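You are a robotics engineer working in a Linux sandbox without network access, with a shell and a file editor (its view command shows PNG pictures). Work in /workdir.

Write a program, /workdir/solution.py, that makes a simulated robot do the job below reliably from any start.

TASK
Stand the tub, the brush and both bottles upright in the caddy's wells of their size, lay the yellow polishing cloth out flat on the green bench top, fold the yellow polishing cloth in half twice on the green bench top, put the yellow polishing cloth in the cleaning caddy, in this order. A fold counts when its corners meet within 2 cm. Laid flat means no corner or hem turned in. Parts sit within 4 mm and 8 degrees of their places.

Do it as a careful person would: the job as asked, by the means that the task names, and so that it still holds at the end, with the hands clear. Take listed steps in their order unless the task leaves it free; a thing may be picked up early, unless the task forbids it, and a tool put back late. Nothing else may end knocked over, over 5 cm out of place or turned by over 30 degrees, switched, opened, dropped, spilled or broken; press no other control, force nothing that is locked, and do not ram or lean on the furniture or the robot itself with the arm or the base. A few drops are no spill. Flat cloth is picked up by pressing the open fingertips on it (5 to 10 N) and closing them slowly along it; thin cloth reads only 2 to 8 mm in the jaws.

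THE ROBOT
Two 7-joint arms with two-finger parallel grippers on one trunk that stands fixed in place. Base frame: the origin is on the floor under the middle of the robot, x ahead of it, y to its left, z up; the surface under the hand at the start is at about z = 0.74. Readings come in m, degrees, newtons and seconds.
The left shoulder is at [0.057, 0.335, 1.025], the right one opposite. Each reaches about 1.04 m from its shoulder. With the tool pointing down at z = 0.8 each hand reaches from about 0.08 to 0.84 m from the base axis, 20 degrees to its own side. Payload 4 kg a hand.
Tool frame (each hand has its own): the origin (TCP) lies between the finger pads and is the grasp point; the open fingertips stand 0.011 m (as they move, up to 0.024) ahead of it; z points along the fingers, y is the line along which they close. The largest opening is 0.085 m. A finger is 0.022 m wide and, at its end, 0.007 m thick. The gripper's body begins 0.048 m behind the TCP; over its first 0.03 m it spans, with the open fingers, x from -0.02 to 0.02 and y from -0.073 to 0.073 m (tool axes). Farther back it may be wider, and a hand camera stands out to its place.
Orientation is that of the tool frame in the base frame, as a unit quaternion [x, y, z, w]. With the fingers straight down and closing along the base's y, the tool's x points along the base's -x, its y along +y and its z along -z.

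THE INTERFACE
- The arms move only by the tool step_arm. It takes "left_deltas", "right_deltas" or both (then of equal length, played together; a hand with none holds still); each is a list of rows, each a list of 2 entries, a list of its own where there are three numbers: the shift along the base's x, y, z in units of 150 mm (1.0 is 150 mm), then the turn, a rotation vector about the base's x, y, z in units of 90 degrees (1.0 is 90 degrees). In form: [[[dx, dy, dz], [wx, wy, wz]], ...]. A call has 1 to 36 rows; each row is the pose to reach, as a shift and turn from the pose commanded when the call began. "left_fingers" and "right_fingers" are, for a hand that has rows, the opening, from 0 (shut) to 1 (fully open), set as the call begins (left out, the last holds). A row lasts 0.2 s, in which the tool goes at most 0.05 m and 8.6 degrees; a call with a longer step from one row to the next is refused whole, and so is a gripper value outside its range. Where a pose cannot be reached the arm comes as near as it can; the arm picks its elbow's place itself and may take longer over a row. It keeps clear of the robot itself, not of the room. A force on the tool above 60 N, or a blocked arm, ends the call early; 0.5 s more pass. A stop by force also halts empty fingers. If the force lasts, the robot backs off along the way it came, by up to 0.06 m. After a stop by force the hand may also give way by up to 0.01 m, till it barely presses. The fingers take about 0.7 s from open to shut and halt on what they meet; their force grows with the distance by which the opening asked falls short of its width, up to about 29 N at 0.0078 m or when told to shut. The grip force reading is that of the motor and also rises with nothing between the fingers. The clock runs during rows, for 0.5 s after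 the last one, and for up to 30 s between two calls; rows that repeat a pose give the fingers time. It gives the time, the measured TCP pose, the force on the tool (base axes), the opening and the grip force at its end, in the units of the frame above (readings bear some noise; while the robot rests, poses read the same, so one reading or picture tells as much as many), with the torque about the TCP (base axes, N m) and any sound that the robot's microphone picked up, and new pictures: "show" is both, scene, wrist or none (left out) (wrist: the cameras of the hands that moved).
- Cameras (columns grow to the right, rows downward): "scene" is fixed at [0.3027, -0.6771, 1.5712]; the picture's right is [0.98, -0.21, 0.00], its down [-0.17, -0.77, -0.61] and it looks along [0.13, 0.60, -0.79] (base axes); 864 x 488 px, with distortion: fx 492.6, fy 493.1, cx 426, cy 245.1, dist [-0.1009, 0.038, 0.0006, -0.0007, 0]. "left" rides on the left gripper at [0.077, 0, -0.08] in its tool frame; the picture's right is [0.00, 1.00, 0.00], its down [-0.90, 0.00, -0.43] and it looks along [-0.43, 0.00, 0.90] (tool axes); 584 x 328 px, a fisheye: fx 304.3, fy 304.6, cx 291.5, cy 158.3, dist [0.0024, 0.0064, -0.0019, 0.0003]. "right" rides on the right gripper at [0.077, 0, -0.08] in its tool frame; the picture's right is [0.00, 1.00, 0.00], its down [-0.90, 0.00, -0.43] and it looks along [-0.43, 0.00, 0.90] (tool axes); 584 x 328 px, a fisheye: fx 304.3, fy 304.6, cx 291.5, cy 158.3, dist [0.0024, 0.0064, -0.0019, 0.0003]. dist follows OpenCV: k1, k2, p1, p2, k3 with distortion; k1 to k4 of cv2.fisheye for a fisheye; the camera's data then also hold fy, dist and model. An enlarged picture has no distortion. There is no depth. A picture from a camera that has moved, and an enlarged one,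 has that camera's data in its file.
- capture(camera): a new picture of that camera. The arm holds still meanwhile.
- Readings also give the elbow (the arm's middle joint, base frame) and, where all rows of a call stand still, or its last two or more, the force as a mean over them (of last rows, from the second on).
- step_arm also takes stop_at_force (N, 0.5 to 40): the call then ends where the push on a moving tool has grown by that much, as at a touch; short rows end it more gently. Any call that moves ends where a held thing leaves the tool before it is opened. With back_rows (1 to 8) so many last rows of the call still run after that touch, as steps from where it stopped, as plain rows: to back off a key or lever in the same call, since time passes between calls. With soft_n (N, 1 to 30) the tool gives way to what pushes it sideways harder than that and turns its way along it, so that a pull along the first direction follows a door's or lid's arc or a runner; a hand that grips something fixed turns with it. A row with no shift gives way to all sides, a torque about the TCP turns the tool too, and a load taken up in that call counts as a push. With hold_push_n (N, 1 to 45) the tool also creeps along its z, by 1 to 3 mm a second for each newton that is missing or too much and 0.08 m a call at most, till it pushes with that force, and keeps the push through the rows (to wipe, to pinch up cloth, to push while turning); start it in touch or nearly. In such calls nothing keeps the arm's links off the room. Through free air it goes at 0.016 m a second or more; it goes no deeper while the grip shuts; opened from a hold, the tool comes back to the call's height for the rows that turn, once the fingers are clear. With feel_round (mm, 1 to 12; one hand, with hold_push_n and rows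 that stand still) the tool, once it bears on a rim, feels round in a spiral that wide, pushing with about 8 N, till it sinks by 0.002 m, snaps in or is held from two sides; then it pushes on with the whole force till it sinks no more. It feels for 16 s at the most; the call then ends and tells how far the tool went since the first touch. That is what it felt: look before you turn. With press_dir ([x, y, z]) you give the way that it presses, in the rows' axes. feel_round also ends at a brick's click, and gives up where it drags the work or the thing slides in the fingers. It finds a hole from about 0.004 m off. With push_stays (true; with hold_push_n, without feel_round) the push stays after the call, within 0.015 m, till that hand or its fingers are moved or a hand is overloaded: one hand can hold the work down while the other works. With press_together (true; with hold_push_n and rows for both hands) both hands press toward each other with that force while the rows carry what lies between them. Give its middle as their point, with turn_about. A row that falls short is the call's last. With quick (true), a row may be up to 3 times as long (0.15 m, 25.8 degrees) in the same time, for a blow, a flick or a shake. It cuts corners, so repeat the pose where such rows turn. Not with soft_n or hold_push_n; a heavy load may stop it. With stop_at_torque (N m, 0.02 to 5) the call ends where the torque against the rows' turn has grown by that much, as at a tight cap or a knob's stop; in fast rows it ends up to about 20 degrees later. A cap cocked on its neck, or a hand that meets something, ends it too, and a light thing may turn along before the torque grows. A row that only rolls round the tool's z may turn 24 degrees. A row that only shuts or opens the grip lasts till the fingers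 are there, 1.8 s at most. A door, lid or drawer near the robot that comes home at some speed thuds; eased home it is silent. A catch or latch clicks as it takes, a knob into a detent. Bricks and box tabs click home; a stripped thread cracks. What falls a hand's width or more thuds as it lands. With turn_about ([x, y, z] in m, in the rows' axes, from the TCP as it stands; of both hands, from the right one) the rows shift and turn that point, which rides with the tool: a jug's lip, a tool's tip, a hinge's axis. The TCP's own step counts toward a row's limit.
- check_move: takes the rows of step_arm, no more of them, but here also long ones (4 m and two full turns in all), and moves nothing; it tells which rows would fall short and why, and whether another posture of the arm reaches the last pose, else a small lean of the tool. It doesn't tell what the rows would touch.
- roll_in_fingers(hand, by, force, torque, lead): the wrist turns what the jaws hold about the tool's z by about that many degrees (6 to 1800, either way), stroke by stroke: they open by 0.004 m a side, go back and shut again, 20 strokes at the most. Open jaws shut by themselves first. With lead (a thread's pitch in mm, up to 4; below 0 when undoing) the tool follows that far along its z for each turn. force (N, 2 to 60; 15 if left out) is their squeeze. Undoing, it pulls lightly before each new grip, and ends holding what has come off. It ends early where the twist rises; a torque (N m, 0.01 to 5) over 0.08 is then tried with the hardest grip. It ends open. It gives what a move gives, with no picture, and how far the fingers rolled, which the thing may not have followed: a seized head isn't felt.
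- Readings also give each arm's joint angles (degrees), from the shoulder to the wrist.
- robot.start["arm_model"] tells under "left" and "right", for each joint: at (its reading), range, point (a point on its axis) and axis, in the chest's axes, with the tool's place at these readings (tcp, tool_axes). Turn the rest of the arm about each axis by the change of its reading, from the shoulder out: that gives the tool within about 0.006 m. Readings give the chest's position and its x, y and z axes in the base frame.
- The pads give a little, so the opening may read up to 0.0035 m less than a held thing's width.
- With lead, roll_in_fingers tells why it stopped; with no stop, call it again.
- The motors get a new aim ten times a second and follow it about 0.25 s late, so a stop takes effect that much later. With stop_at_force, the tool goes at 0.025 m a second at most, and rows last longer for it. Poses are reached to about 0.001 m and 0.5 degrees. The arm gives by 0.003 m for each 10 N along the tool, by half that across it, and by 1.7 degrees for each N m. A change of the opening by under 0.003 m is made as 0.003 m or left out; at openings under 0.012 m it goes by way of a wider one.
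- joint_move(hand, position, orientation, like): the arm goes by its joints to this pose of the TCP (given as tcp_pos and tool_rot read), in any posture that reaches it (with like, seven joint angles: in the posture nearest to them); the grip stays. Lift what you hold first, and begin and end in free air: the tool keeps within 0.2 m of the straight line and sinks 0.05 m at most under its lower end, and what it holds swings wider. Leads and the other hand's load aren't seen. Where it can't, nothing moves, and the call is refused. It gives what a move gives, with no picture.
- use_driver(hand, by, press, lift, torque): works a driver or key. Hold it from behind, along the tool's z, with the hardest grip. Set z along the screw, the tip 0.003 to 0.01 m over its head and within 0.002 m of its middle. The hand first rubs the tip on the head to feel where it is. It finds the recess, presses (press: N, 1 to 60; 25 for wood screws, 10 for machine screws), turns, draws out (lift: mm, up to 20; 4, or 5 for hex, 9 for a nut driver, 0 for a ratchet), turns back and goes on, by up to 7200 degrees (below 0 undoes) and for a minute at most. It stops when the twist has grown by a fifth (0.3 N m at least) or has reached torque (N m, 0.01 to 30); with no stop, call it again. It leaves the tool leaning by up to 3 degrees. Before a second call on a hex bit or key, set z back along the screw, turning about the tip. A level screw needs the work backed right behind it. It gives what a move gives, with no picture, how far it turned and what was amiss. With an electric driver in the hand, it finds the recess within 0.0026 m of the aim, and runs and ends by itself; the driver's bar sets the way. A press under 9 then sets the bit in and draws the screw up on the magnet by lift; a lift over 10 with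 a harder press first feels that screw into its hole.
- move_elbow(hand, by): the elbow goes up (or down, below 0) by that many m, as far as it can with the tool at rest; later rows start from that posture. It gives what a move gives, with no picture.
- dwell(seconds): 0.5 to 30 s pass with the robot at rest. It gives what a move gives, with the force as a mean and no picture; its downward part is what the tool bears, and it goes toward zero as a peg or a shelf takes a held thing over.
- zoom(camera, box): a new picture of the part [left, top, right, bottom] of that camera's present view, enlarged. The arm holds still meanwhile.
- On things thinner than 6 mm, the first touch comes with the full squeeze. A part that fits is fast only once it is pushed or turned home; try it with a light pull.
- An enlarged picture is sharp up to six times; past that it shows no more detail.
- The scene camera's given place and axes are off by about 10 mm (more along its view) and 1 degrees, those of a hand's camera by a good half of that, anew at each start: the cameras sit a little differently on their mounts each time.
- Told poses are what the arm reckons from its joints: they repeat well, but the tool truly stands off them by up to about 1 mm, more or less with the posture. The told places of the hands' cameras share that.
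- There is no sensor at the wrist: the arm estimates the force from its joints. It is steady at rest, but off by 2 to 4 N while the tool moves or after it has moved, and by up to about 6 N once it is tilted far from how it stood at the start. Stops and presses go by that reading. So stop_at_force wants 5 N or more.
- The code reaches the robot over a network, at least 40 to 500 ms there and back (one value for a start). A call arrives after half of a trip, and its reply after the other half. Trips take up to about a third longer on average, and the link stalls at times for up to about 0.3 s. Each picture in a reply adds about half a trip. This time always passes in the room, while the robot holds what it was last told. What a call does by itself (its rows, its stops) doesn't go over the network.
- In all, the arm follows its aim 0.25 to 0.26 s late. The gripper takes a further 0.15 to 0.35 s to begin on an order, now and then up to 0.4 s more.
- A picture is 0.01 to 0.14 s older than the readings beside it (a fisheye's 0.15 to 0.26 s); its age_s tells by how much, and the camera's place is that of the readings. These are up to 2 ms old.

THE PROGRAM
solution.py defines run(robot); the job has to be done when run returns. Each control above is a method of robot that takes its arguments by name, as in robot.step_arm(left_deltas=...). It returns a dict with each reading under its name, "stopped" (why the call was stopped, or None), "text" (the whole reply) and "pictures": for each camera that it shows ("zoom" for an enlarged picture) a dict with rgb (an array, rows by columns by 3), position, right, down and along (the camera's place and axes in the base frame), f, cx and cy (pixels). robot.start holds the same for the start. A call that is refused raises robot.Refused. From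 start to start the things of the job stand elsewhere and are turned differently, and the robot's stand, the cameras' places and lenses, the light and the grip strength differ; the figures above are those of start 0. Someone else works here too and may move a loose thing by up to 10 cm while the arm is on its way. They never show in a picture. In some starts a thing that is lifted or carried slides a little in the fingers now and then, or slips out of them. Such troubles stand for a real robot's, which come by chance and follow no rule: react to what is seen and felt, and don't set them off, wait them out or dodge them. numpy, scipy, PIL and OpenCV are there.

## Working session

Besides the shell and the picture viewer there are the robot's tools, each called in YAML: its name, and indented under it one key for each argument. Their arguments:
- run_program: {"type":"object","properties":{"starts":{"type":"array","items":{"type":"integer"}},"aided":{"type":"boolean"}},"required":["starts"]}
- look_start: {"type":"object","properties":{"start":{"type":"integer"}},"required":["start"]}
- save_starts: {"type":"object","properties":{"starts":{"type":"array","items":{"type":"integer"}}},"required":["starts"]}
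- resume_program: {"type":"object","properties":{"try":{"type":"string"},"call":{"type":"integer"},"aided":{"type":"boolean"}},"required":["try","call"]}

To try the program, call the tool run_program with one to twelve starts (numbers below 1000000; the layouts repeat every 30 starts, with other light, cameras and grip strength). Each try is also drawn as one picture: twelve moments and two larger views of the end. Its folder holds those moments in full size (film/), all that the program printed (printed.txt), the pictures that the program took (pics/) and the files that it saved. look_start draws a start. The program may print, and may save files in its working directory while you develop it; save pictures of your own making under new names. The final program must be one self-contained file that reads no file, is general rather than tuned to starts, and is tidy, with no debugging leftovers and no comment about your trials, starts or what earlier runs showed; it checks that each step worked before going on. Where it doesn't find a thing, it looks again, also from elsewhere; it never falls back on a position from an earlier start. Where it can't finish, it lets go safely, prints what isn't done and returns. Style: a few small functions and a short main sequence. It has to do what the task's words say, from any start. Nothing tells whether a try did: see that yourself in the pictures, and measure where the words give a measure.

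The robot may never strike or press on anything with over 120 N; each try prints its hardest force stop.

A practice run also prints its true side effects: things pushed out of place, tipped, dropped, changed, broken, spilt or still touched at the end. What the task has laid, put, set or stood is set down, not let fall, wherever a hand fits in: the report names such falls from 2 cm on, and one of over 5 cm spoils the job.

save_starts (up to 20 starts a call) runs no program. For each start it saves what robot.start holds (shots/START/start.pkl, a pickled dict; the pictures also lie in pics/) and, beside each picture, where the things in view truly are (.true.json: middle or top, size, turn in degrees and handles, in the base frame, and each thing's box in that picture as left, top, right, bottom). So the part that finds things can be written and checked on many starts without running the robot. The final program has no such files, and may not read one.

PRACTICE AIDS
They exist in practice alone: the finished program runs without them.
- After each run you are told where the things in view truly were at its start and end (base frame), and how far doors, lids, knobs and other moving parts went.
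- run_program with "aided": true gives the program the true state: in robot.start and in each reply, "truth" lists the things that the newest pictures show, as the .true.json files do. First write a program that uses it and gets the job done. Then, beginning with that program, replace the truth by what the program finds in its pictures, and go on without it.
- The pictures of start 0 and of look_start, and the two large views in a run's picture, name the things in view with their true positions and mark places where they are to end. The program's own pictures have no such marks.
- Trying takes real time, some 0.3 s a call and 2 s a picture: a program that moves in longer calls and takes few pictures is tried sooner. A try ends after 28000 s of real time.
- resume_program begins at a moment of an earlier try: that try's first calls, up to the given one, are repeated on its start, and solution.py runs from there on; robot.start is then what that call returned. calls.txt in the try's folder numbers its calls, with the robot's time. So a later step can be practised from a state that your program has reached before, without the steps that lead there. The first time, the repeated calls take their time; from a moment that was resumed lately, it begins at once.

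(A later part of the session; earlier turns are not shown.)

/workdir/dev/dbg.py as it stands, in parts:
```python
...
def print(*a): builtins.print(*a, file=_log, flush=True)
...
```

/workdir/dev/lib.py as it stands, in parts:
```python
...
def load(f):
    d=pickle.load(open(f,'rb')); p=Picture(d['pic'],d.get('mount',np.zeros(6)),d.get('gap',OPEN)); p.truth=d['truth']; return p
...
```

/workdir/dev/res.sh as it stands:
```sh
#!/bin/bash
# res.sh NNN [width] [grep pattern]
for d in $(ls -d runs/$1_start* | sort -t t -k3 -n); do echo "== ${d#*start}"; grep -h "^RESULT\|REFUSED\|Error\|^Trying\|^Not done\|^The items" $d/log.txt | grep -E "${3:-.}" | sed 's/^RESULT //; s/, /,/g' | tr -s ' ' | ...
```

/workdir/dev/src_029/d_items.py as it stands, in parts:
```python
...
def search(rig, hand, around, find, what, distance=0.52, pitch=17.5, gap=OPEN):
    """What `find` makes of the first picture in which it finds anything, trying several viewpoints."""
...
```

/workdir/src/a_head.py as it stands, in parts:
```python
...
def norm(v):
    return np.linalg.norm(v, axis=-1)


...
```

run_program:
  starts: [3,4,5,6,7,8,9,11,13,15,23,24]
  aided: true

```text
start 3: the program ran to its end; ended at 245 s after 94 calls; force stops 0; side effects: none; picture: runs/031_start3/film.png
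truly, at the start (base frame, m): cleaning caddy middle [0.553, 0.17, 0.754], turned -91.0 degrees; green swab tub middle [0.357, 0.254, 0.78], turned -90.0 degrees; blue screen spray middle [0.357, 0.124, 0.792], turned -90.0 degrees; red keyboard brush middle [0.357, 0.186, 0.78], turned -90.0 degrees; orange dropper bottle middle [0.358, 0.066, 0.779], turned -90.0 degrees; yellow polishing cloth middle [0.495, -0.237, 0.759], its own corners [[0.562, -0.26, 0.741], [0.572, -0.166, 0.741], [0.405, -0.254, 0.741], [0.491, -0.363, 0.741]], 25% lying open; green bench top top [0.63, -0.255, 0.74], turned -90.0 degrees; cleaning caddy top [0.554, 0.204, 0.744], turned -91.0 degrees; bottle tray middle [0.357, 0.166, 0.744], turned -90.0 degrees
truly, at the end (base frame, m): cleaning caddy middle [0.553, 0.17, 0.754], turned -91.0 degrees; green swab tub middle [0.357, 0.254, 0.78], turned -90.0 degrees; blue screen spray middle [0.357, 0.124, 0.792], turned -90.0 degrees; red keyboard brush middle [0.357, 0.186, 0.78], turned -90.0 degrees; orange dropper bottle middle [0.358, 0.066, 0.779], turned -90.0 degrees; yellow polishing cloth middle [0.502, -0.191, 0.747], its own corners [[0.493, -0.288, 0.745], [0.51, -0.291, 0.742], [0.509, -0.297, 0.744], [0.512, -0.284, 0.759]], 24% lying open; green bench top top [0.63, -0.255, 0.74], turned -90.0 degrees; cleaning caddy top [0.554, 0.204, 0.744], turned -91.0 degrees

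start 4: the program ran to its end; ended at 162 s after 60 calls; force stops 0; side effects: none; picture: runs/031_start4/film.png
truly, at the start (base frame, m): cleaning caddy middle [0.44, 0.063, 0.754], turned -92.0 degrees; green swab tub middle [0.258, 0.167, 0.78], turned -92.0 degrees; blue screen spray middle [0.252, 0.037, 0.792], turned -92.0 degrees; red keyboard brush middle [0.255, 0.099, 0.78], turned -92.0 degrees; orange dropper bottle middle [0.25, -0.021, 0.779], turned -92.0 degrees; yellow polishing cloth middle [0.395, -0.337, 0.759], its own corners [[0.462, -0.36, 0.741], [0.472, -0.266, 0.741], [0.305, -0.354, 0.741], [0.391, -0.463, 0.741]], 25% lying open; green bench top top [0.53, -0.355, 0.74], turned -90.0 degrees; cleaning caddy top [0.441, 0.097, 0.744], turned -92.0 degrees; bottle tray middle [0.254, 0.079, 0.744], turned -92.0 degrees
truly, at the end (base frame, m): cleaning caddy middle [0.44, 0.063, 0.754], turned -92.0 degrees; green swab tub middle [0.258, 0.167, 0.78], turned -92.0 degrees; blue screen spray middle [0.252, 0.037, 0.792], turned -92.0 degrees; red keyboard brush middle [0.255, 0.099, 0.78], turned -92.0 degrees; orange dropper bottle middle [0.25, -0.021, 0.779], turned -92.0 degrees; yellow polishing cloth middle [0.414, -0.246, 0.745], its own corners [[0.335, -0.438, 0.741], [0.336, -0.207, 0.741], [0.508, -0.092, 0.764], [0.6, -0.335, 0.749]], 78% lying open; green bench top top [0.53, -0.355, 0.74], turned -90.0 degrees; cleaning caddy top [0.441, 0.097, 0.744], turned -92.0 degrees

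start 5: the program ran to its end; ended at 166 s after 61 calls; force stops 0; side effects: polishing cloth is still touched; picture: runs/031_start5/film.png
truly, at the start (base frame, m): cleaning caddy middle [0.555, 0.17, 0.754], turned -90.0 degrees; green swab tub middle [0.361, 0.256, 0.78], turned -90.0 degrees; blue screen spray middle [0.361, 0.126, 0.792], turned -90.0 degrees; red keyboard brush middle [0.361, 0.188, 0.78], turned -90.0 degrees; orange dropper bottle middle [0.36, 0.068, 0.779], turned -90.0 degrees; yellow polishing cloth middle [0.495, -0.237, 0.759], its own corners [[0.562, -0.26, 0.741], [0.572, -0.166, 0.741], [0.405, -0.254, 0.741], [0.491, -0.363, 0.741]], 25% lying open; green bench top top [0.63, -0.255, 0.74], turned -90.0 degrees; cleaning caddy top [0.555, 0.204, 0.744], turned -90.0 degrees; bottle tray middle [0.361, 0.168, 0.744], turned -90.0 degrees
truly, at the end (base frame, m): cleaning caddy middle [0.555, 0.17, 0.754], turned -90.0 degrees; green swab tub middle [0.361, 0.256, 0.78], turned -90.0 degrees; blue screen spray middle [0.361, 0.126, 0.792], turned -90.0 degrees; red keyboard brush middle [0.361, 0.188, 0.78], turned -90.0 degrees; orange dropper bottle middle [0.36, 0.068, 0.779], turned -90.0 degrees; yellow polishing cloth middle [0.488, -0.116, 0.773], its own corners [[0.56, -0.208, 0.747], [0.379, -0.128, 0.741], [0.373, -0.123, 0.741], [0.548, -0.192, 0.751]], 28% lying open; green bench top top [0.63, -0.255, 0.74], turned -90.0 degrees; cleaning caddy top [0.555, 0.204, 0.744], turned -90.0 degrees; bottle tray middle [0.361, 0.168, 0.744], turned -90.0 degrees

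start 6: the program ran to its end; ended at 173 s after 61 calls; force stops 0; side effects: none; picture: runs/031_start6/film.png
truly, at the start (base frame, m): cleaning caddy middle [0.549, 0.18, 0.754], turned -90.0 degrees; green swab tub middle [0.351, 0.28, 0.78], turned -88.0 degrees; blue screen spray middle [0.355, 0.15, 0.792], turned -88.0 degrees; red keyboard brush middle [0.353, 0.212, 0.78], turned -88.0 degrees; orange dropper bottle middle [0.357, 0.092, 0.779], turned -88.0 degrees; yellow polishing cloth middle [0.495, -0.237, 0.759], its own corners [[0.562, -0.26, 0.741], [0.572, -0.166, 0.741], [0.405, -0.254, 0.741], [0.491, -0.363, 0.741]], 25% lying open; green bench top top [0.63, -0.255, 0.74], turned -90.0 degrees; cleaning caddy top [0.549, 0.214, 0.744], turned -90.0 degrees; bottle tray middle [0.354, 0.192, 0.744], turned -88.0 degrees
truly, at the end (base frame, m): cleaning caddy middle [0.549, 0.18, 0.754], turned -90.0 degrees; green swab tub middle [0.351, 0.28, 0.78], turned -88.0 degrees; blue screen spray middle [0.355, 0.15, 0.792], turned -88.0 degrees; red keyboard brush middle [0.353, 0.212, 0.78], turned -88.0 degrees; orange dropper bottle middle [0.357, 0.092, 0.779], turned -88.0 degrees; yellow polishing cloth middle [0.483, -0.131, 0.745], its own corners [[0.59, -0.244, 0.749], [0.334, -0.163, 0.741], [0.332, -0.161, 0.741], [0.581, -0.227, 0.751]], 44% lying open; green bench top top [0.63, -0.255, 0.74], turned -90.0 degrees; cleaning caddy top [0.549, 0.214, 0.744], turned -90.0 degrees; bottle tray middle [0.354, 0.192, 0.744], turned -88.0 degrees

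start 7: the program ran to its end; ended at 271 s after 97 calls; force stops 0; side effects: none; picture: runs/031_start7/film.png
truly, at the start (base frame, m): cleaning caddy middle [0.44, 0.168, 0.754], turned -88.0 degrees; green swab tub middle [0.268, 0.258, 0.78], turned -90.0 degrees; blue screen spray middle [0.268, 0.128, 0.792], turned -90.0 degrees; red keyboard brush middle [0.268, 0.19, 0.78], turned -90.0 degrees; orange dropper bottle middle [0.268, 0.07, 0.779], turned -90.0 degrees; yellow polishing cloth middle [0.395, -0.237, 0.759], its own corners [[0.462, -0.26, 0.741], [0.472, -0.166, 0.741], [0.305, -0.254, 0.741], [0.391, -0.363, 0.741]], 25% lying open; green bench top top [0.53, -0.255, 0.74], turned -90.0 degrees; cleaning caddy top [0.439, 0.202, 0.744], turned -88.0 degrees; bottle tray middle [0.268, 0.17, 0.744], turned -90.0 degrees
truly, at the end (base frame, m): cleaning caddy middle [0.44, 0.168, 0.754], turned -88.0 degrees; green swab tub middle [0.268, 0.258, 0.78], turned -90.0 degrees; blue screen spray middle [0.268, 0.128, 0.792], turned -90.0 degrees; red keyboard brush middle [0.268, 0.19, 0.78], turned -90.0 degrees; orange dropper bottle middle [0.268, 0.07, 0.779], turned -90.0 degrees; yellow polishing cloth middle [0.485, -0.171, 0.751], its own corners [[0.464, -0.264, 0.743], [0.482, -0.263, 0.745], [0.502, -0.269, 0.741], [0.478, -0.257, 0.758]], 21% lying open; green bench top top [0.53, -0.255, 0.74], turned -90.0 degrees; cleaning caddy top [0.439, 0.202, 0.744], turned -88.0 degrees

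start 8: the program ran to its end; ended at 241 s after 92 calls; force stops 0; side effects: none; picture: runs/031_start8/film.png
truly, at the start (base frame, m): cleaning caddy middle [0.6, 0.162, 0.754], turned -90.0 degrees; green swab tub middle [0.403, 0.246, 0.78], turned -90.0 degrees; blue screen spray middle [0.404, 0.116, 0.792], turned -90.0 degrees; red keyboard brush middle [0.404, 0.178, 0.78], turned -90.0 degrees; orange dropper bottle middle [0.405, 0.058, 0.779], turned -90.0 degrees; yellow polishing cloth middle [0.545, -0.237, 0.759], its own corners [[0.612, -0.26, 0.741], [0.622, -0.166, 0.741], [0.455, -0.254, 0.741], [0.541, -0.363, 0.741]], 25% lying open; green bench top top [0.68, -0.255, 0.74], turned -90.0 degrees; cleaning caddy top [0.6, 0.196, 0.744], turned -90.0 degrees; bottle tray middle [0.404, 0.158, 0.744], turned -90.0 degrees
truly, at the end (base frame, m): cleaning caddy middle [0.6, 0.162, 0.754], turned -90.0 degrees; green swab tub middle [0.403, 0.246, 0.78], turned -90.0 degrees; blue screen spray middle [0.404, 0.116, 0.792], turned -90.0 degrees; red keyboard brush middle [0.404, 0.178, 0.78], turned -90.0 degrees; orange dropper bottle middle [0.405, 0.058, 0.779], turned -90.0 degrees; yellow polishing cloth middle [0.516, -0.245, 0.752], its own corners [[0.51, -0.343, 0.741], [0.465, -0.33, 0.743], [0.464, -0.334, 0.745], [0.488, -0.311, 0.744]], 22% lying open; green bench top top [0.68, -0.255, 0.74], turned -90.0 degrees; cleaning caddy top [0.6, 0.196, 0.744], turned -90.0 degrees

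start 9: the program ran to its end; ended at 159 s after 61 calls; force stops 0; side effects: none; picture: runs/031_start9/film.png
truly, at the start (base frame, m): cleaning caddy middle [0.502, 0.157, 0.754], turned -88.0 degrees; green swab tub middle [0.311, 0.287, 0.78], turned -88.0 degrees; blue screen spray middle [0.315, 0.157, 0.792], turned -88.0 degrees; red keyboard brush middle [0.313, 0.219, 0.78], turned -88.0 degrees; orange dropper bottle middle [0.317, 0.099, 0.779], turned -88.0 degrees; yellow polishing cloth middle [0.445, -0.237, 0.759], its own corners [[0.512, -0.26, 0.741], [0.522, -0.166, 0.741], [0.355, -0.254, 0.741], [0.441, -0.363, 0.741]], 25% lying open; green bench top top [0.58, -0.255, 0.74], turned -90.0 degrees; cleaning caddy top [0.501, 0.191, 0.744], turned -88.0 degrees; bottle tray middle [0.314, 0.199, 0.744], turned -88.0 degrees
truly, at the end (base frame, m): cleaning caddy middle [0.502, 0.157, 0.754], turned -88.0 degrees; green swab tub middle [0.311, 0.287, 0.78], turned -88.0 degrees; blue screen spray middle [0.315, 0.157, 0.792], turned -88.0 degrees; red keyboard brush middle [0.313, 0.219, 0.78], turned -88.0 degrees; orange dropper bottle middle [0.317, 0.099, 0.779], turned -88.0 degrees; yellow polishing cloth middle [0.471, -0.196, 0.757], its own corners [[0.435, -0.293, 0.747], [0.422, -0.263, 0.751], [0.397, -0.261, 0.741], [0.426, -0.275, 0.754]], 22% lying open; green bench top top [0.58, -0.255, 0.74], turned -90.0 degrees; cleaning caddy top [0.501, 0.191, 0.744], turned -88.0 degrees; bottle tray middle [0.314, 0.199, 0.744], turned -88.0 degrees

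start 11: the program ran to its end; ended at 229 s after 94 calls; force stops 0; side effects: none; picture: runs/031_start11/film.png
truly, at the start (base frame, m): cleaning caddy middle [0.555, 0.22, 0.754], turned -90.0 degrees; green swab tub middle [0.363, 0.331, 0.78], turned -90.0 degrees; blue screen spray middle [0.362, 0.201, 0.792], turned -90.0 degrees; red keyboard brush middle [0.363, 0.263, 0.78], turned -90.0 degrees; orange dropper bottle middle [0.362, 0.143, 0.779], turned -90.0 degrees; yellow polishing cloth middle [0.495, -0.187, 0.759], its own corners [[0.562, -0.21, 0.741], [0.572, -0.116, 0.741], [0.405, -0.204, 0.741], [0.491, -0.313, 0.741]], 25% lying open; green bench top top [0.63, -0.205, 0.74], turned -90.0 degrees; cleaning caddy top [0.555, 0.254, 0.744], turned -90.0 degrees; bottle tray middle [0.362, 0.243, 0.744], turned -90.0 degrees
truly, at the end (base frame, m): cleaning caddy middle [0.555, 0.22, 0.754], turned -90.0 degrees; green swab tub middle [0.363, 0.331, 0.78], turned -90.0 degrees; blue screen spray middle [0.362, 0.201, 0.792], turned -90.0 degrees; red keyboard brush middle [0.363, 0.263, 0.78], turned -90.0 degrees; orange dropper bottle middle [0.362, 0.143, 0.779], turned -90.0 degrees; yellow polishing cloth middle [0.628, -0.192, 0.759], its own corners [[0.578, -0.317, 0.741], [0.548, -0.29, 0.741], [0.652, -0.152, 0.741], [0.65, -0.185, 0.741]], 26% lying open; green bench top top [0.63, -0.205, 0.74], turned -90.0 degrees; cleaning caddy top [0.555, 0.254, 0.744], turned -90.0 degrees; bottle tray middle [0.362, 0.243, 0.744], turned -90.0 degrees

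start 13: the program ran to its end; ended at 235 s after 89 calls; force stops 0; side effects: none; picture: runs/031_start13/film.png
truly, at the start (base frame, m): cleaning caddy middle [0.495, 0.158, 0.754], turned -91.0 degrees; green swab tub middle [0.308, 0.288, 0.78], turned -90.0 degrees; blue screen spray middle [0.309, 0.158, 0.792], turned -90.0 degrees; red keyboard brush middle [0.308, 0.22, 0.78], turned -90.0 degrees; orange dropper bottle middle [0.309, 0.1, 0.779], turned -90.0 degrees; yellow polishing cloth middle [0.445, -0.237, 0.759], its own corners [[0.512, -0.26, 0.741], [0.522, -0.166, 0.741], [0.355, -0.254, 0.741], [0.441, -0.363, 0.741]], 25% lying open; green bench top top [0.58, -0.255, 0.74], turned -90.0 degrees; cleaning caddy top [0.496, 0.192, 0.744], turned -91.0 degrees; bottle tray middle [0.308, 0.2, 0.744], turned -90.0 degrees
truly, at the end (base frame, m): cleaning caddy middle [0.495, 0.158, 0.754], turned -91.0 degrees; green swab tub middle [0.308, 0.288, 0.78], turned -90.0 degrees; blue screen spray middle [0.309, 0.158, 0.792], turned -90.0 degrees; red keyboard brush middle [0.308, 0.22, 0.78], turned -90.0 degrees; orange dropper bottle middle [0.309, 0.1, 0.779], turned -90.0 degrees; yellow polishing cloth middle [0.493, -0.223, 0.752], its own corners [[0.456, -0.311, 0.743], [0.397, -0.277, 0.745], [0.407, -0.294, 0.741], [0.423, -0.281, 0.762]], 21% lying open; green bench top top [0.58, -0.255, 0.74], turned -90.0 degrees; cleaning caddy top [0.496, 0.192, 0.744], turned -91.0 degrees; bottle tray middle [0.308, 0.2, 0.744], turned -90.0 degrees

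start 15: the program ran to its end; ended at 253 s after 97 calls; force stops 0; side effects: none; picture: runs/031_start15/film.png
truly, at the start (base frame, m): cleaning caddy middle [0.499, 0.114, 0.754], turned -90.0 degrees; green swab tub middle [0.324, 0.199, 0.78], turned -91.0 degrees; blue screen spray middle [0.32, 0.069, 0.792], turned -91.0 degrees; red keyboard brush middle [0.322, 0.131, 0.78], turned -91.0 degrees; orange dropper bottle middle [0.319, 0.011, 0.779], turned -91.0 degrees; yellow polishing cloth middle [0.445, -0.287, 0.759], its own corners [[0.512, -0.31, 0.741], [0.522, -0.216, 0.741], [0.355, -0.304, 0.741], [0.441, -0.413, 0.741]], 25% lying open; green bench top top [0.58, -0.305, 0.74], turned -90.0 degrees; cleaning caddy top [0.5, 0.148, 0.744], turned -90.0 degrees; bottle tray middle [0.321, 0.111, 0.744], turned -91.0 degrees
truly, at the end (base frame, m): cleaning caddy middle [0.499, 0.114, 0.754], turned -90.0 degrees; green swab tub middle [0.324, 0.199, 0.78], turned -91.0 degrees; blue screen spray middle [0.32, 0.069, 0.792], turned -91.0 degrees; red keyboard brush middle [0.322, 0.131, 0.78], turned -91.0 degrees; orange dropper bottle middle [0.319, 0.011, 0.779], turned -91.0 degrees; yellow polishing cloth middle [0.487, -0.239, 0.75], its own corners [[0.458, -0.326, 0.753], [0.47, -0.337, 0.745], [0.48, -0.347, 0.741], [0.461, -0.32, 0.751]], 23% lying open; green bench top top [0.58, -0.305, 0.74], turned -90.0 degrees; cleaning caddy top [0.5, 0.148, 0.744], turned -90.0 degrees

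start 23: the program ran to its end; ended at 163 s after 58 calls; force stops 0; side effects: none; picture: runs/031_start23/film.png
truly, at the start (base frame, m): cleaning caddy middle [0.505, 0.27, 0.754], turned -90.0 degrees; green swab tub middle [0.331, 0.367, 0.78], turned -91.0 degrees; blue screen spray middle [0.329, 0.237, 0.792], turned -91.0 degrees; red keyboard brush middle [0.33, 0.299, 0.78], turned -91.0 degrees; orange dropper bottle middle [0.327, 0.179, 0.779], turned -91.0 degrees; yellow polishing cloth middle [0.445, -0.137, 0.759], its own corners [[0.512, -0.16, 0.741], [0.522, -0.066, 0.741], [0.355, -0.154, 0.741], [0.441, -0.263, 0.741]], 25% lying open; green bench top top [0.58, -0.155, 0.74], turned -90.0 degrees; cleaning caddy top [0.505, 0.304, 0.744], turned -90.0 degrees; bottle tray middle [0.33, 0.279, 0.744], turned -91.0 degrees
truly, at the end (base frame, m): cleaning caddy middle [0.505, 0.27, 0.754], turned -90.0 degrees; green swab tub middle [0.331, 0.367, 0.78], turned -91.0 degrees; blue screen spray middle [0.329, 0.237, 0.792], turned -91.0 degrees; red keyboard brush middle [0.33, 0.299, 0.78], turned -91.0 degrees; orange dropper bottle middle [0.327, 0.179, 0.779], turned -91.0 degrees; yellow polishing cloth middle [0.649, -0.238, 0.754], its own corners [[0.544, -0.183, 0.769], [0.642, -0.203, 0.747], [0.594, -0.072, 0.742], [0.689, -0.334, 0.741]], 29% lying open; green bench top top [0.58, -0.155, 0.74], turned -90.0 degrees; cleaning caddy top [0.505, 0.304, 0.744], turned -90.0 degrees

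start 24: the program ran to its end; ended at 166 s after 65 calls; force stops 0; side effects: polishing cloth is still touched; picture: runs/031_start24/film.png
truly, at the start (base frame, m): cleaning caddy middle [0.54, 0.059, 0.754], turned -89.0 degrees; green swab tub middle [0.352, 0.177, 0.78], turned -89.0 degrees; blue screen spray middle [0.354, 0.047, 0.792], turned -89.0 degrees; red keyboard brush middle [0.353, 0.109, 0.78], turned -89.0 degrees; orange dropper bottle middle [0.355, -0.011, 0.779], turned -89.0 degrees; yellow polishing cloth middle [0.495, -0.337, 0.759], its own corners [[0.562, -0.36, 0.741], [0.572, -0.266, 0.741], [0.405, -0.354, 0.741], [0.491, -0.463, 0.741]], 25% lying open; green bench top top [0.63, -0.355, 0.74], turned -90.0 degrees; cleaning caddy top [0.54, 0.093, 0.744], turned -89.0 degrees; bottle tray middle [0.353, 0.089, 0.744], turned -89.0 degrees
truly, at the end (base frame, m): cleaning caddy middle [0.54, 0.059, 0.754], turned -89.0 degrees; green swab tub middle [0.352, 0.177, 0.78], turned -89.0 degrees; blue screen spray middle [0.354, 0.047, 0.792], turned -89.0 degrees; red keyboard brush middle [0.353, 0.109, 0.78], turned -89.0 degrees; orange dropper bottle middle [0.355, -0.011, 0.779], turned -89.0 degrees; yellow polishing cloth middle [0.503, -0.3, 0.8], its own corners [[0.464, -0.381, 0.775], [0.479, -0.373, 0.784], [0.425, -0.254, 0.741], [0.504, -0.283, 0.742]], 15% lying open; green bench top top [0.63, -0.355, 0.74], turned -90.0 degrees; cleaning caddy top [0.54, 0.093, 0.744], turned -89.0 degrees; bottle tray middle [0.353, 0.089, 0.744], turned -89.0 degrees
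```

```bash
cd /workdir; cat > dev/t_ph.py <<'E'
import re,glob,sys,numpy as np
def unit(a): return np.array([np.cos(np.radians(a)),np.sin(np.radians(a)),0])
for d in sorted(glob.glob(f'/workdir/runs/{sys.argv[1]}_start*'),key=lambda d:int(d.split('start')[1])):
    print('==',d.split('start')[1])
    for l in open(d+'/log.txt'):
        if l.startswith('RESULT variant') or l.startswith('Trying') or 'Trouble' in l[:12] or 'Error' in l: print(' ',l.strip()[:100])
        m=re.match(r'PHASE (\w+) (\w+) (\d+) (\[\[.*?\]\]) (\[.*?\]) (\[.*?\]) (.*)',l)
        if not m: continue
        if len(sys.argv)>2 and not re.search(sys.argv[2],m[1]+' '+m[2]): continue
        C=np.array(eval(m[4])); H=np.array(eval(m[7])); g=np.array(eval(m[5]))*1000; f=eval(m[6])
        u,v=unit(-45),unit(45)
        if m[1]=='f2' and m[2] in('before','pinched'):
            a=unit(160); b=unit(70); s='inner-outer: near(%d,%d) far(%d,%d)'%tuple(np.round(1000*np.array([(C[2]-C[1])@a,(C[2]-C[1])@b,-(C[3]-C[0])@a,(C[3]-C[0])@b])))
            if m[2]=='pinched': s+=' len near %d far %d'%(1000*(C[1]-H[1])@a,-1000*(C[0]-H[1])@a)
        else:
            if m[2]=='hang': u=np.array([0,0,-1.])
            D=C[[0,3,2,1]]; D=D-D.mean(0); s='u '+str(np.int32(np.round(1000*D@u)))+' v '+str(np.int32(np.round(1000*D@v)))+' max %d'%(1000*max(np.linalg.norm(a-b) for a in C for b in C))
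        print('  ',m[1],m[2].ljust(7),s,*([f'g{g[0]:.1f}/{f[0]:.0f} {g[1]:.1f}/{f[1]:.0f}'] if m[2] in('pinched','hang') else []))
E
python3 dev/t_ph.py 031 '^f2|^t. (pinched|hang|laid|open|done)'
```

```text
== 3
  RESULT variant (0.07, 0.0045)
   f2 before  inner-outer: near(3,1) far(0,9)
   f2 pinched inner-outer: near(4,2) far(0,8) len near 121 far 124 g4.8/1 5.6/3
   f2 hang    u [-6 -1  5  3] v [-6  9 -3  0] max 30 g4.8/1 5.6/2
   f2 laid    u [ 1  4  2 -7] v [-2  8 -3 -4] max 18
   f2 done    u [ 1  4  3 -7] v [-1  8 -4 -4] max 18
   t0 pinched u [ 0  3  3 -6] v [-1  7 -3 -3] max 17 g11.2/4 11.2/3
   t0 hang    u [-11  -4   7   8] v [-7  7 -4  4] max 29 g10.0/2 10.3/1
   t0 laid    u [-8  1  7  1] v [-5  8 -3  1] max 20
   t0 open    u [-9  2  7  1] v [-5  8 -4  2] max 20
   t0 done    u [-11   0   7   4] v [-8  8 -3  2] max 23
== 4
== 5
  RESULT variant (0.07, 0.0105)
   f2 before  inner-outer: near(1,3) far(-16,13)
   f2 pinched inner-outer: near(4,3) far(-16,14) len near 128 far 128 g9.9/0 9.9/0
== 6
  RESULT variant (0.055, 0.0075)
   f2 before  inner-outer: near(1,3) far(-13,13)
   f2 pinched inner-outer: near(3,1) far(-14,13) len near 131 far 134 g3.8/3 7.0/0
== 7
  RESULT variant (0.07, 0.0045)
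   f2 before  inner-outer: near(3,1) far(-15,14)
   f2 pinched inner-outer: near(8,5) far(-14,14) len near 126 far 126 g4.1/17 4.3/12
   f2 hang    u [ -7 -13  19   1] v [-11   3   8   0] max 36 g4.1/17 4.3/12
   f2 laid    u [ 1 -8 15 -8] v [-9  4  9 -4] max 28
   f2 done    u [ 1 -8 15 -8] v [-9  4  9 -4] max 28
   t4 pinched u [-8 -9 18 -1] v [-13   2  12  -1] max 39 g14.4/6 11.5/2
   t4 hang    u [-15 -13  22   7] v [-14   3   9   2] max 45 g13.9/6 11.3/1
   t4 laid    u [-13  -7  18   2] v [-13   1  12   0] max 39
   t4 open    u [-11  -6  18   0] v [-13   2  12   0] max 38
   t4 done    u [-12  -7  19   0] v [-13   2  10   1] max 38
== 8
  RESULT variant (0.07, 0.0075)
   f2 before  inner-outer: near(3,1) far(0,4)
   f2 pinched inner-outer: near(8,2) far(1,4) len near 126 far 126 g7.2/1 4.8/6
   f2 hang    u [-9 -7 17 -2] v [-9 -3 11  1] max 34 g6.8/0 4.4/6
   f2 laid    u [ -2   0  14 -12] v [-5 -2 11 -4] max 29
   f2 done    u [ -2   0  14 -12] v [-5 -2 11 -4] max 29
   t5 pinched u [-6  1 15 -9] v [-8 -1 12 -4] max 30 g17.2/1 18.0/0
  Trying again stopped in row 6 (left hand): the held thing left the tool; the commanded pose is now t
   t5 done    u [ 30  -9  -9 -11] v [ 10  18 -16 -12] max 47
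== 9
  RESULT variant (0.07, 0.0105)
   f2 before  inner-outer: near(3,1) far(-6,5)
   f2 pinched inner-outer: near(4,2) far(-4,5) len near 129 far 127 g8.5/0 9.6/0
== 11
  RESULT variant (0.055, 0.0075)
   f2 before  inner-outer: near(1,3) far(-3,6)
   f2 pinched inner-outer: near(4,2) far(-1,6) len near 130 far 143 g11.5/14 12.4/18
   f2 hang    u [-11  15  17 -20] v [-66  61  78 -73] max 158 g11.2/13 12.4/19
   f2 laid    u [ -8  30   8 -30] v [-79  86  72 -79] max 180
   f2 done    u [ -8  30   8 -30] v [-79  86  72 -79] max 180
   t2 pinched u [-17  20  28 -31] v [-78  79  76 -77] max 168 g11.2/0 13.2/5
   t2 hang    u [-37   9  15  15] v [-76  65  89 -78] max 175 g11.2/0 12.7/5
  Trying again stopped in row 9 (left hand): the held thing left the tool; the commanded pose is now t
   t2 done    u [ 37  -6 -28  -4] v [-78  66  91 -80] max 180
== 13
  RESULT variant (0.07, 0.0045)
   f2 before  inner-outer: near(3,4) far(-5,8)
   f2 pinched inner-outer: near(7,5) far(-3,6) len near 126 far 128 g5.3/2 4.9/2
   f2 hang    u [-9 -5 18 -4] v [-10   2   9  -1] max 42 g5.3/2 4.9/2
   f2 laid    u [  0   2  13 -14] v [-9  0 12 -3] max 31
   f2 done    u [  1   2  12 -15] v [-9  0 12 -3] max 31
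   t3 pinched u [  1   3  12 -16] v [-8  1 10 -3] max 30 g17.5/0 17.8/0
  Trying again stopped in row 6 (left hand): the held thing left the tool; the commanded pose is now t
   t3 done    u [ 39  -5  -7 -27] v [ 11   8 -12  -7] max 68
== 15
  RESULT variant (0.07, 0.0075)
   f2 before  inner-outer: near(3,2) far(-5,6)
   f2 pinched inner-outer: near(8,5) far(-3,6) len near 127 far 127 g11.5/12 5.9/1
   f2 hang    u [-6 -8 19 -4] v [-3  7  2 -5] max 39 g11.8/12 5.9/0
   f2 laid    u [-3 -4 16 -9] v [-3  6  3 -6] max 27
   f2 done    u [-2 -4 16 -9] v [-3  6  2 -6] max 26
   t4 pinched u [-8 -8 20 -5] v [-1  6 -2 -3] max 30 g11.5/3 14.4/10
   t4 hang    u [-17 -17  23  12] v [-3  4 -2  1] max 43 g10.7/1 14.1/9
   t4 laid    u [-11 -14  20   5] v [-2  4 -2 -1] max 36
   t4 open    u [-10 -14  19   4] v [-2  4 -1 -2] max 35
   t4 done    u [-11 -13  19   5] v [-2  4 -1 -1] max 34
== 23
== 24
  RESULT variant (0.055, 0.0075)
   f2 before  inner-outer: near(2,3) far(-6,6)
   f2 pinched inner-outer: near(6,4) far(-6,6) len near 129 far 142 g7.6/2 12.0/17
```

```bash
cd /workdir; dev/res.sh 031 120 'span|spread|smooth|Trying|fold1' | sed 's/TRUE//; s/diag.*//'
```

```text
== 3
 span 0.239 [0.0024,0.0024]
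spread 2 [237 320 315 299] [ 6 10 17 17]  open 0.85 top 0.773 edges [283,313,303,254] 
spread 3 [313 313 312 312] [3 4 3 4]  open 0.98 top 0.75 edges [309,311,311,312] 
fold1 7 [156 314 155 315] [1 1 4 5]  open 0.51 top 0.755 edges [8,315,2,317] 
== 4
 span 0.215 [0.0028,0.0024]
spread 5 [287 262 317 323] [46 3 8 13]  open 0.86 top 0.771 edges [305,308,221,216] 
 span 0.279 [0.0028,0.008]
spread 6 [331 214 251 345] [11 24 11 33]  open 0.77 top 0.771 edges [302,297,88,255] 
spread 7 [306 234 302 300] [29 36 3 5]  open 0.78 top 0.77 edges [284,231,208,260] 
== 5
 span 0.225 [0.0024,0.0029]
spread 2 [227 302 311 307] [ 5 14 17 20]  open 0.82 top 0.775 edges [270,311,287,265] 
spread 3 [313 310 313 314] [2 2 1 5]  open 0.98 top 0.752 edges [311,315,316,309] 
fold1 7 [155 313 155 319] [1 1 6 4]  open 0.51 top 0.757 edges [21,317,3,301] 
== 6
 span 0.240 [0.0026,0.0029]
spread 2 [260 315 309 299] [ 6 8 13 25]  open 0.89 top 0.774 edges [274,314,304,285] 
spread 3 [314 310 309 314] [3 3 2 4]  open 0.98 top 0.751 edges [315,312,310,311] 
fold1 7 [157 313 155 316] [2 1 5 3]  open 0.52 top 0.756 edges [18,316,3,304] 
== 7
 span 0.240 [0.0024,0.0029]
spread 3 [235 315 319 303] [ 6 8 19 10]  open 0.85 top 0.774 edges [291,314,304,235] 
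spread 4 [313 312 313 313] [3 5 2 5]  open 1.0 top 0.751 edges [311,314,310,311] 
fold1 8 [313 155 316 156] [1 6 4 1]  open 0.51 top 0.757 edges [20,317,2,305] 
== 8
 span 0.239 [0.0024,0.0024]
spread 3 [247 318 314 299] [ 5 7 14 16]  open 0.89 top 0.775 edges [296,313,312,262] 
spread 4 [313 307 310 311] [2 3 3 3]  open 1.0 top 0.748 edges [313,313,308,314] 
fold1 8 [156 311 153 313] [1 1 4 5]  open 0.51 top 0.753 edges [4,315,3,317] 
Trying again stopped in row 6 (left hand): the held thing left the tool; the commanded pose is now the measured one
== 9
 span 0.240 [0.0022,0.0022]
spread 2 [261 316 311 302] [ 6 6 14 17]  open 0.9 top 0.773 edges [279,313,311,280] 
spread 3 [313 311 312 312] [4 4 3 5]  open 1.0 top 0.752 edges [313,314,312,309] 
fold1 7 [312 154 318 157] [1 6 4 2]  open 0.51 top 0.755 edges [8,318,3,314] 
== 11
 span 0.239 [0.0024,0.0024]
spread 2 [229 323 321 292] [ 7 11 19 14]  open 0.85 top 0.776 edges [278,312,306,236] 
spread 3 [313 313 312 313] [3 2 2 4]  open 0.99 top 0.75 edges [311,314,310,311] 
fold1 7 [156 314 157 316] [1 1 3 4]  open 0.52 top 0.752 edges [7,318,3,315] 
Trying again stopped in row 9 (left hand): the held thing left the tool; the commanded pose is now the measured one
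== 13
 span 0.238 [0.0024,0.0024]
spread 2 [236 314 318 300] [10 8 19 17]  open 0.85 top 0.771 edges [280,312,295,250] 
spread 3 [311 312 313 312] [4 4 3 5]  open 1.0 top 0.752 edges [312,313,311,308] 
fold1 7 [156 312 154 317] [2 1 5 5]  open 0.51 top 0.756 edges [9,318,5,315] 
Trying again stopped in row 6 (left hand): the held thing left the tool; the commanded pose is now the measured one
== 15
 span 0.239 [0.0022,0.0022]
spread 3 [239 319 318 292] [ 7 7 20 16]  open 0.85 top 0.772 edges [273,313,309,248] 
spread 4 [315 311 308 310] [4 3 1 5]  open 0.99 top 0.751 edges [311,311,312,311] 
fold1 8 [156 313 154 319] [2 1 6 4]  open 0.52 top 0.756 edges [7,318,3,315] 
== 23
 span 0.239 [0.0024,0.0028]
spread 2 [287 309 318 313] [3 6 9 6]  open 0.96 top 0.759 edges [305,314,299,288] 
spread 3 [314 303 313 318] [3 6 7 6]  open 0.99 top 0.755 edges [311,311,286,309] 
smooth 6 [196 71 485 418] [ 58 53 239 46]  open 0.29 top 0.783 edges [211,102,139,278] 
== 24
 span 0.221 [0.0024,0.0024]
spread 3 [295 288 314 300] [49 5 6 9]  open 0.89 top 0.768 edges [286,310,222,233] 
spread 4 [313 310 311 310] [3 3 2 4]  open 0.99 top 0.751 edges [309,313,315,309] 
fold1 8 [155 310 155 318] [2 1 6 5]  open 0.51 top 0.757 edges [9,316,4,312] 
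```

```bash
cd /workdir; cat > /tmp/v.py <<'E'
import pickle,glob,cv2,numpy as np
ims=[]
for s in (3,5,13,15,4,7,6,9):
    f=sorted(glob.glob(f'/workdir/runs/029_start{s}/*_drape.pkl'))[1]; p=pickle.load(open(f,'rb'))['pic']
    im=cv2.resize(p['rgb'][130:300,230:355,::-1],None,fx=3.1,fy=3.1,interpolation=cv2.INTER_CUBIC); cv2.putText(im,str(s),(5,20),0,.7,(0,0,255),2); ims.append(im)
cv2.imwrite('/workdir/pics/v.png',np.vstack([np.hstack(ims[:4]),np.hstack(ims[4:])]))
E
python3 /tmp/v.py; grep -h "^RESULT" runs/016_start*/log.txt | cut -c1-170 | grep -i "fold2\|variant\|f2" | head -30; grep -n "def fold2" -A22 dev/e13.py | cut -c1-220
```

```text
RESULT fold2 41 [-15, -12, 23, 4] [6, 2, -10, 3] [0, 0, 0, 2] 0.763
RESULT fold2 35 [4, 9, -1, -13] [-3, -17, 8, 11] [0, 1, 1, -1] 0.77
RESULT fold2 57 [-13, -5, 30, -12] [21, 1, -16, -5] [0, -2, 1, 1] 0.768
RESULT fold2 13 [-5, -1, 4, 2] [4, -3, -1, 1] [-4, -5, 4, 3] 0.76
RESULT fold2 11 [-5, 1, 2, 2] [2, -3, 2, 0] [-3, -3, 2, 5] 0.757
RESULT fold2 96 [-28, -6, 19, 15] [-28, -19, -10, 57] [-1, -1, -1, 3] 0.777
RESULT fold2 10 [-4, 0, 4, 0] [3, -5, -2, 3] [-3, 0, 2, 2] 0.766
RESULT fold2 12 [-6, 0, 3, 4] [5, 0, -3, -1] [-2, 0, 0, 3] 0.761
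RESULT fold2 30 [-12, -10, 11, 11] [10, -5, -2, -4] [-10, 3, 2, 4] 0.759
RESULT fold2 65 [-18, 19, 19, -20] [20, -16, -28, 24] [-4, -2, 2, 4] 0.771
RESULT fold2 15 [-7, -2, 5, 4] [6, -7, -1, 2] [-4, -1, 3, 2] 0.768
RESULT fold2 50 [-12, 20, -4, -4] [13, -24, 6, 5] [-2, 5, -2, 0] 0.758
```

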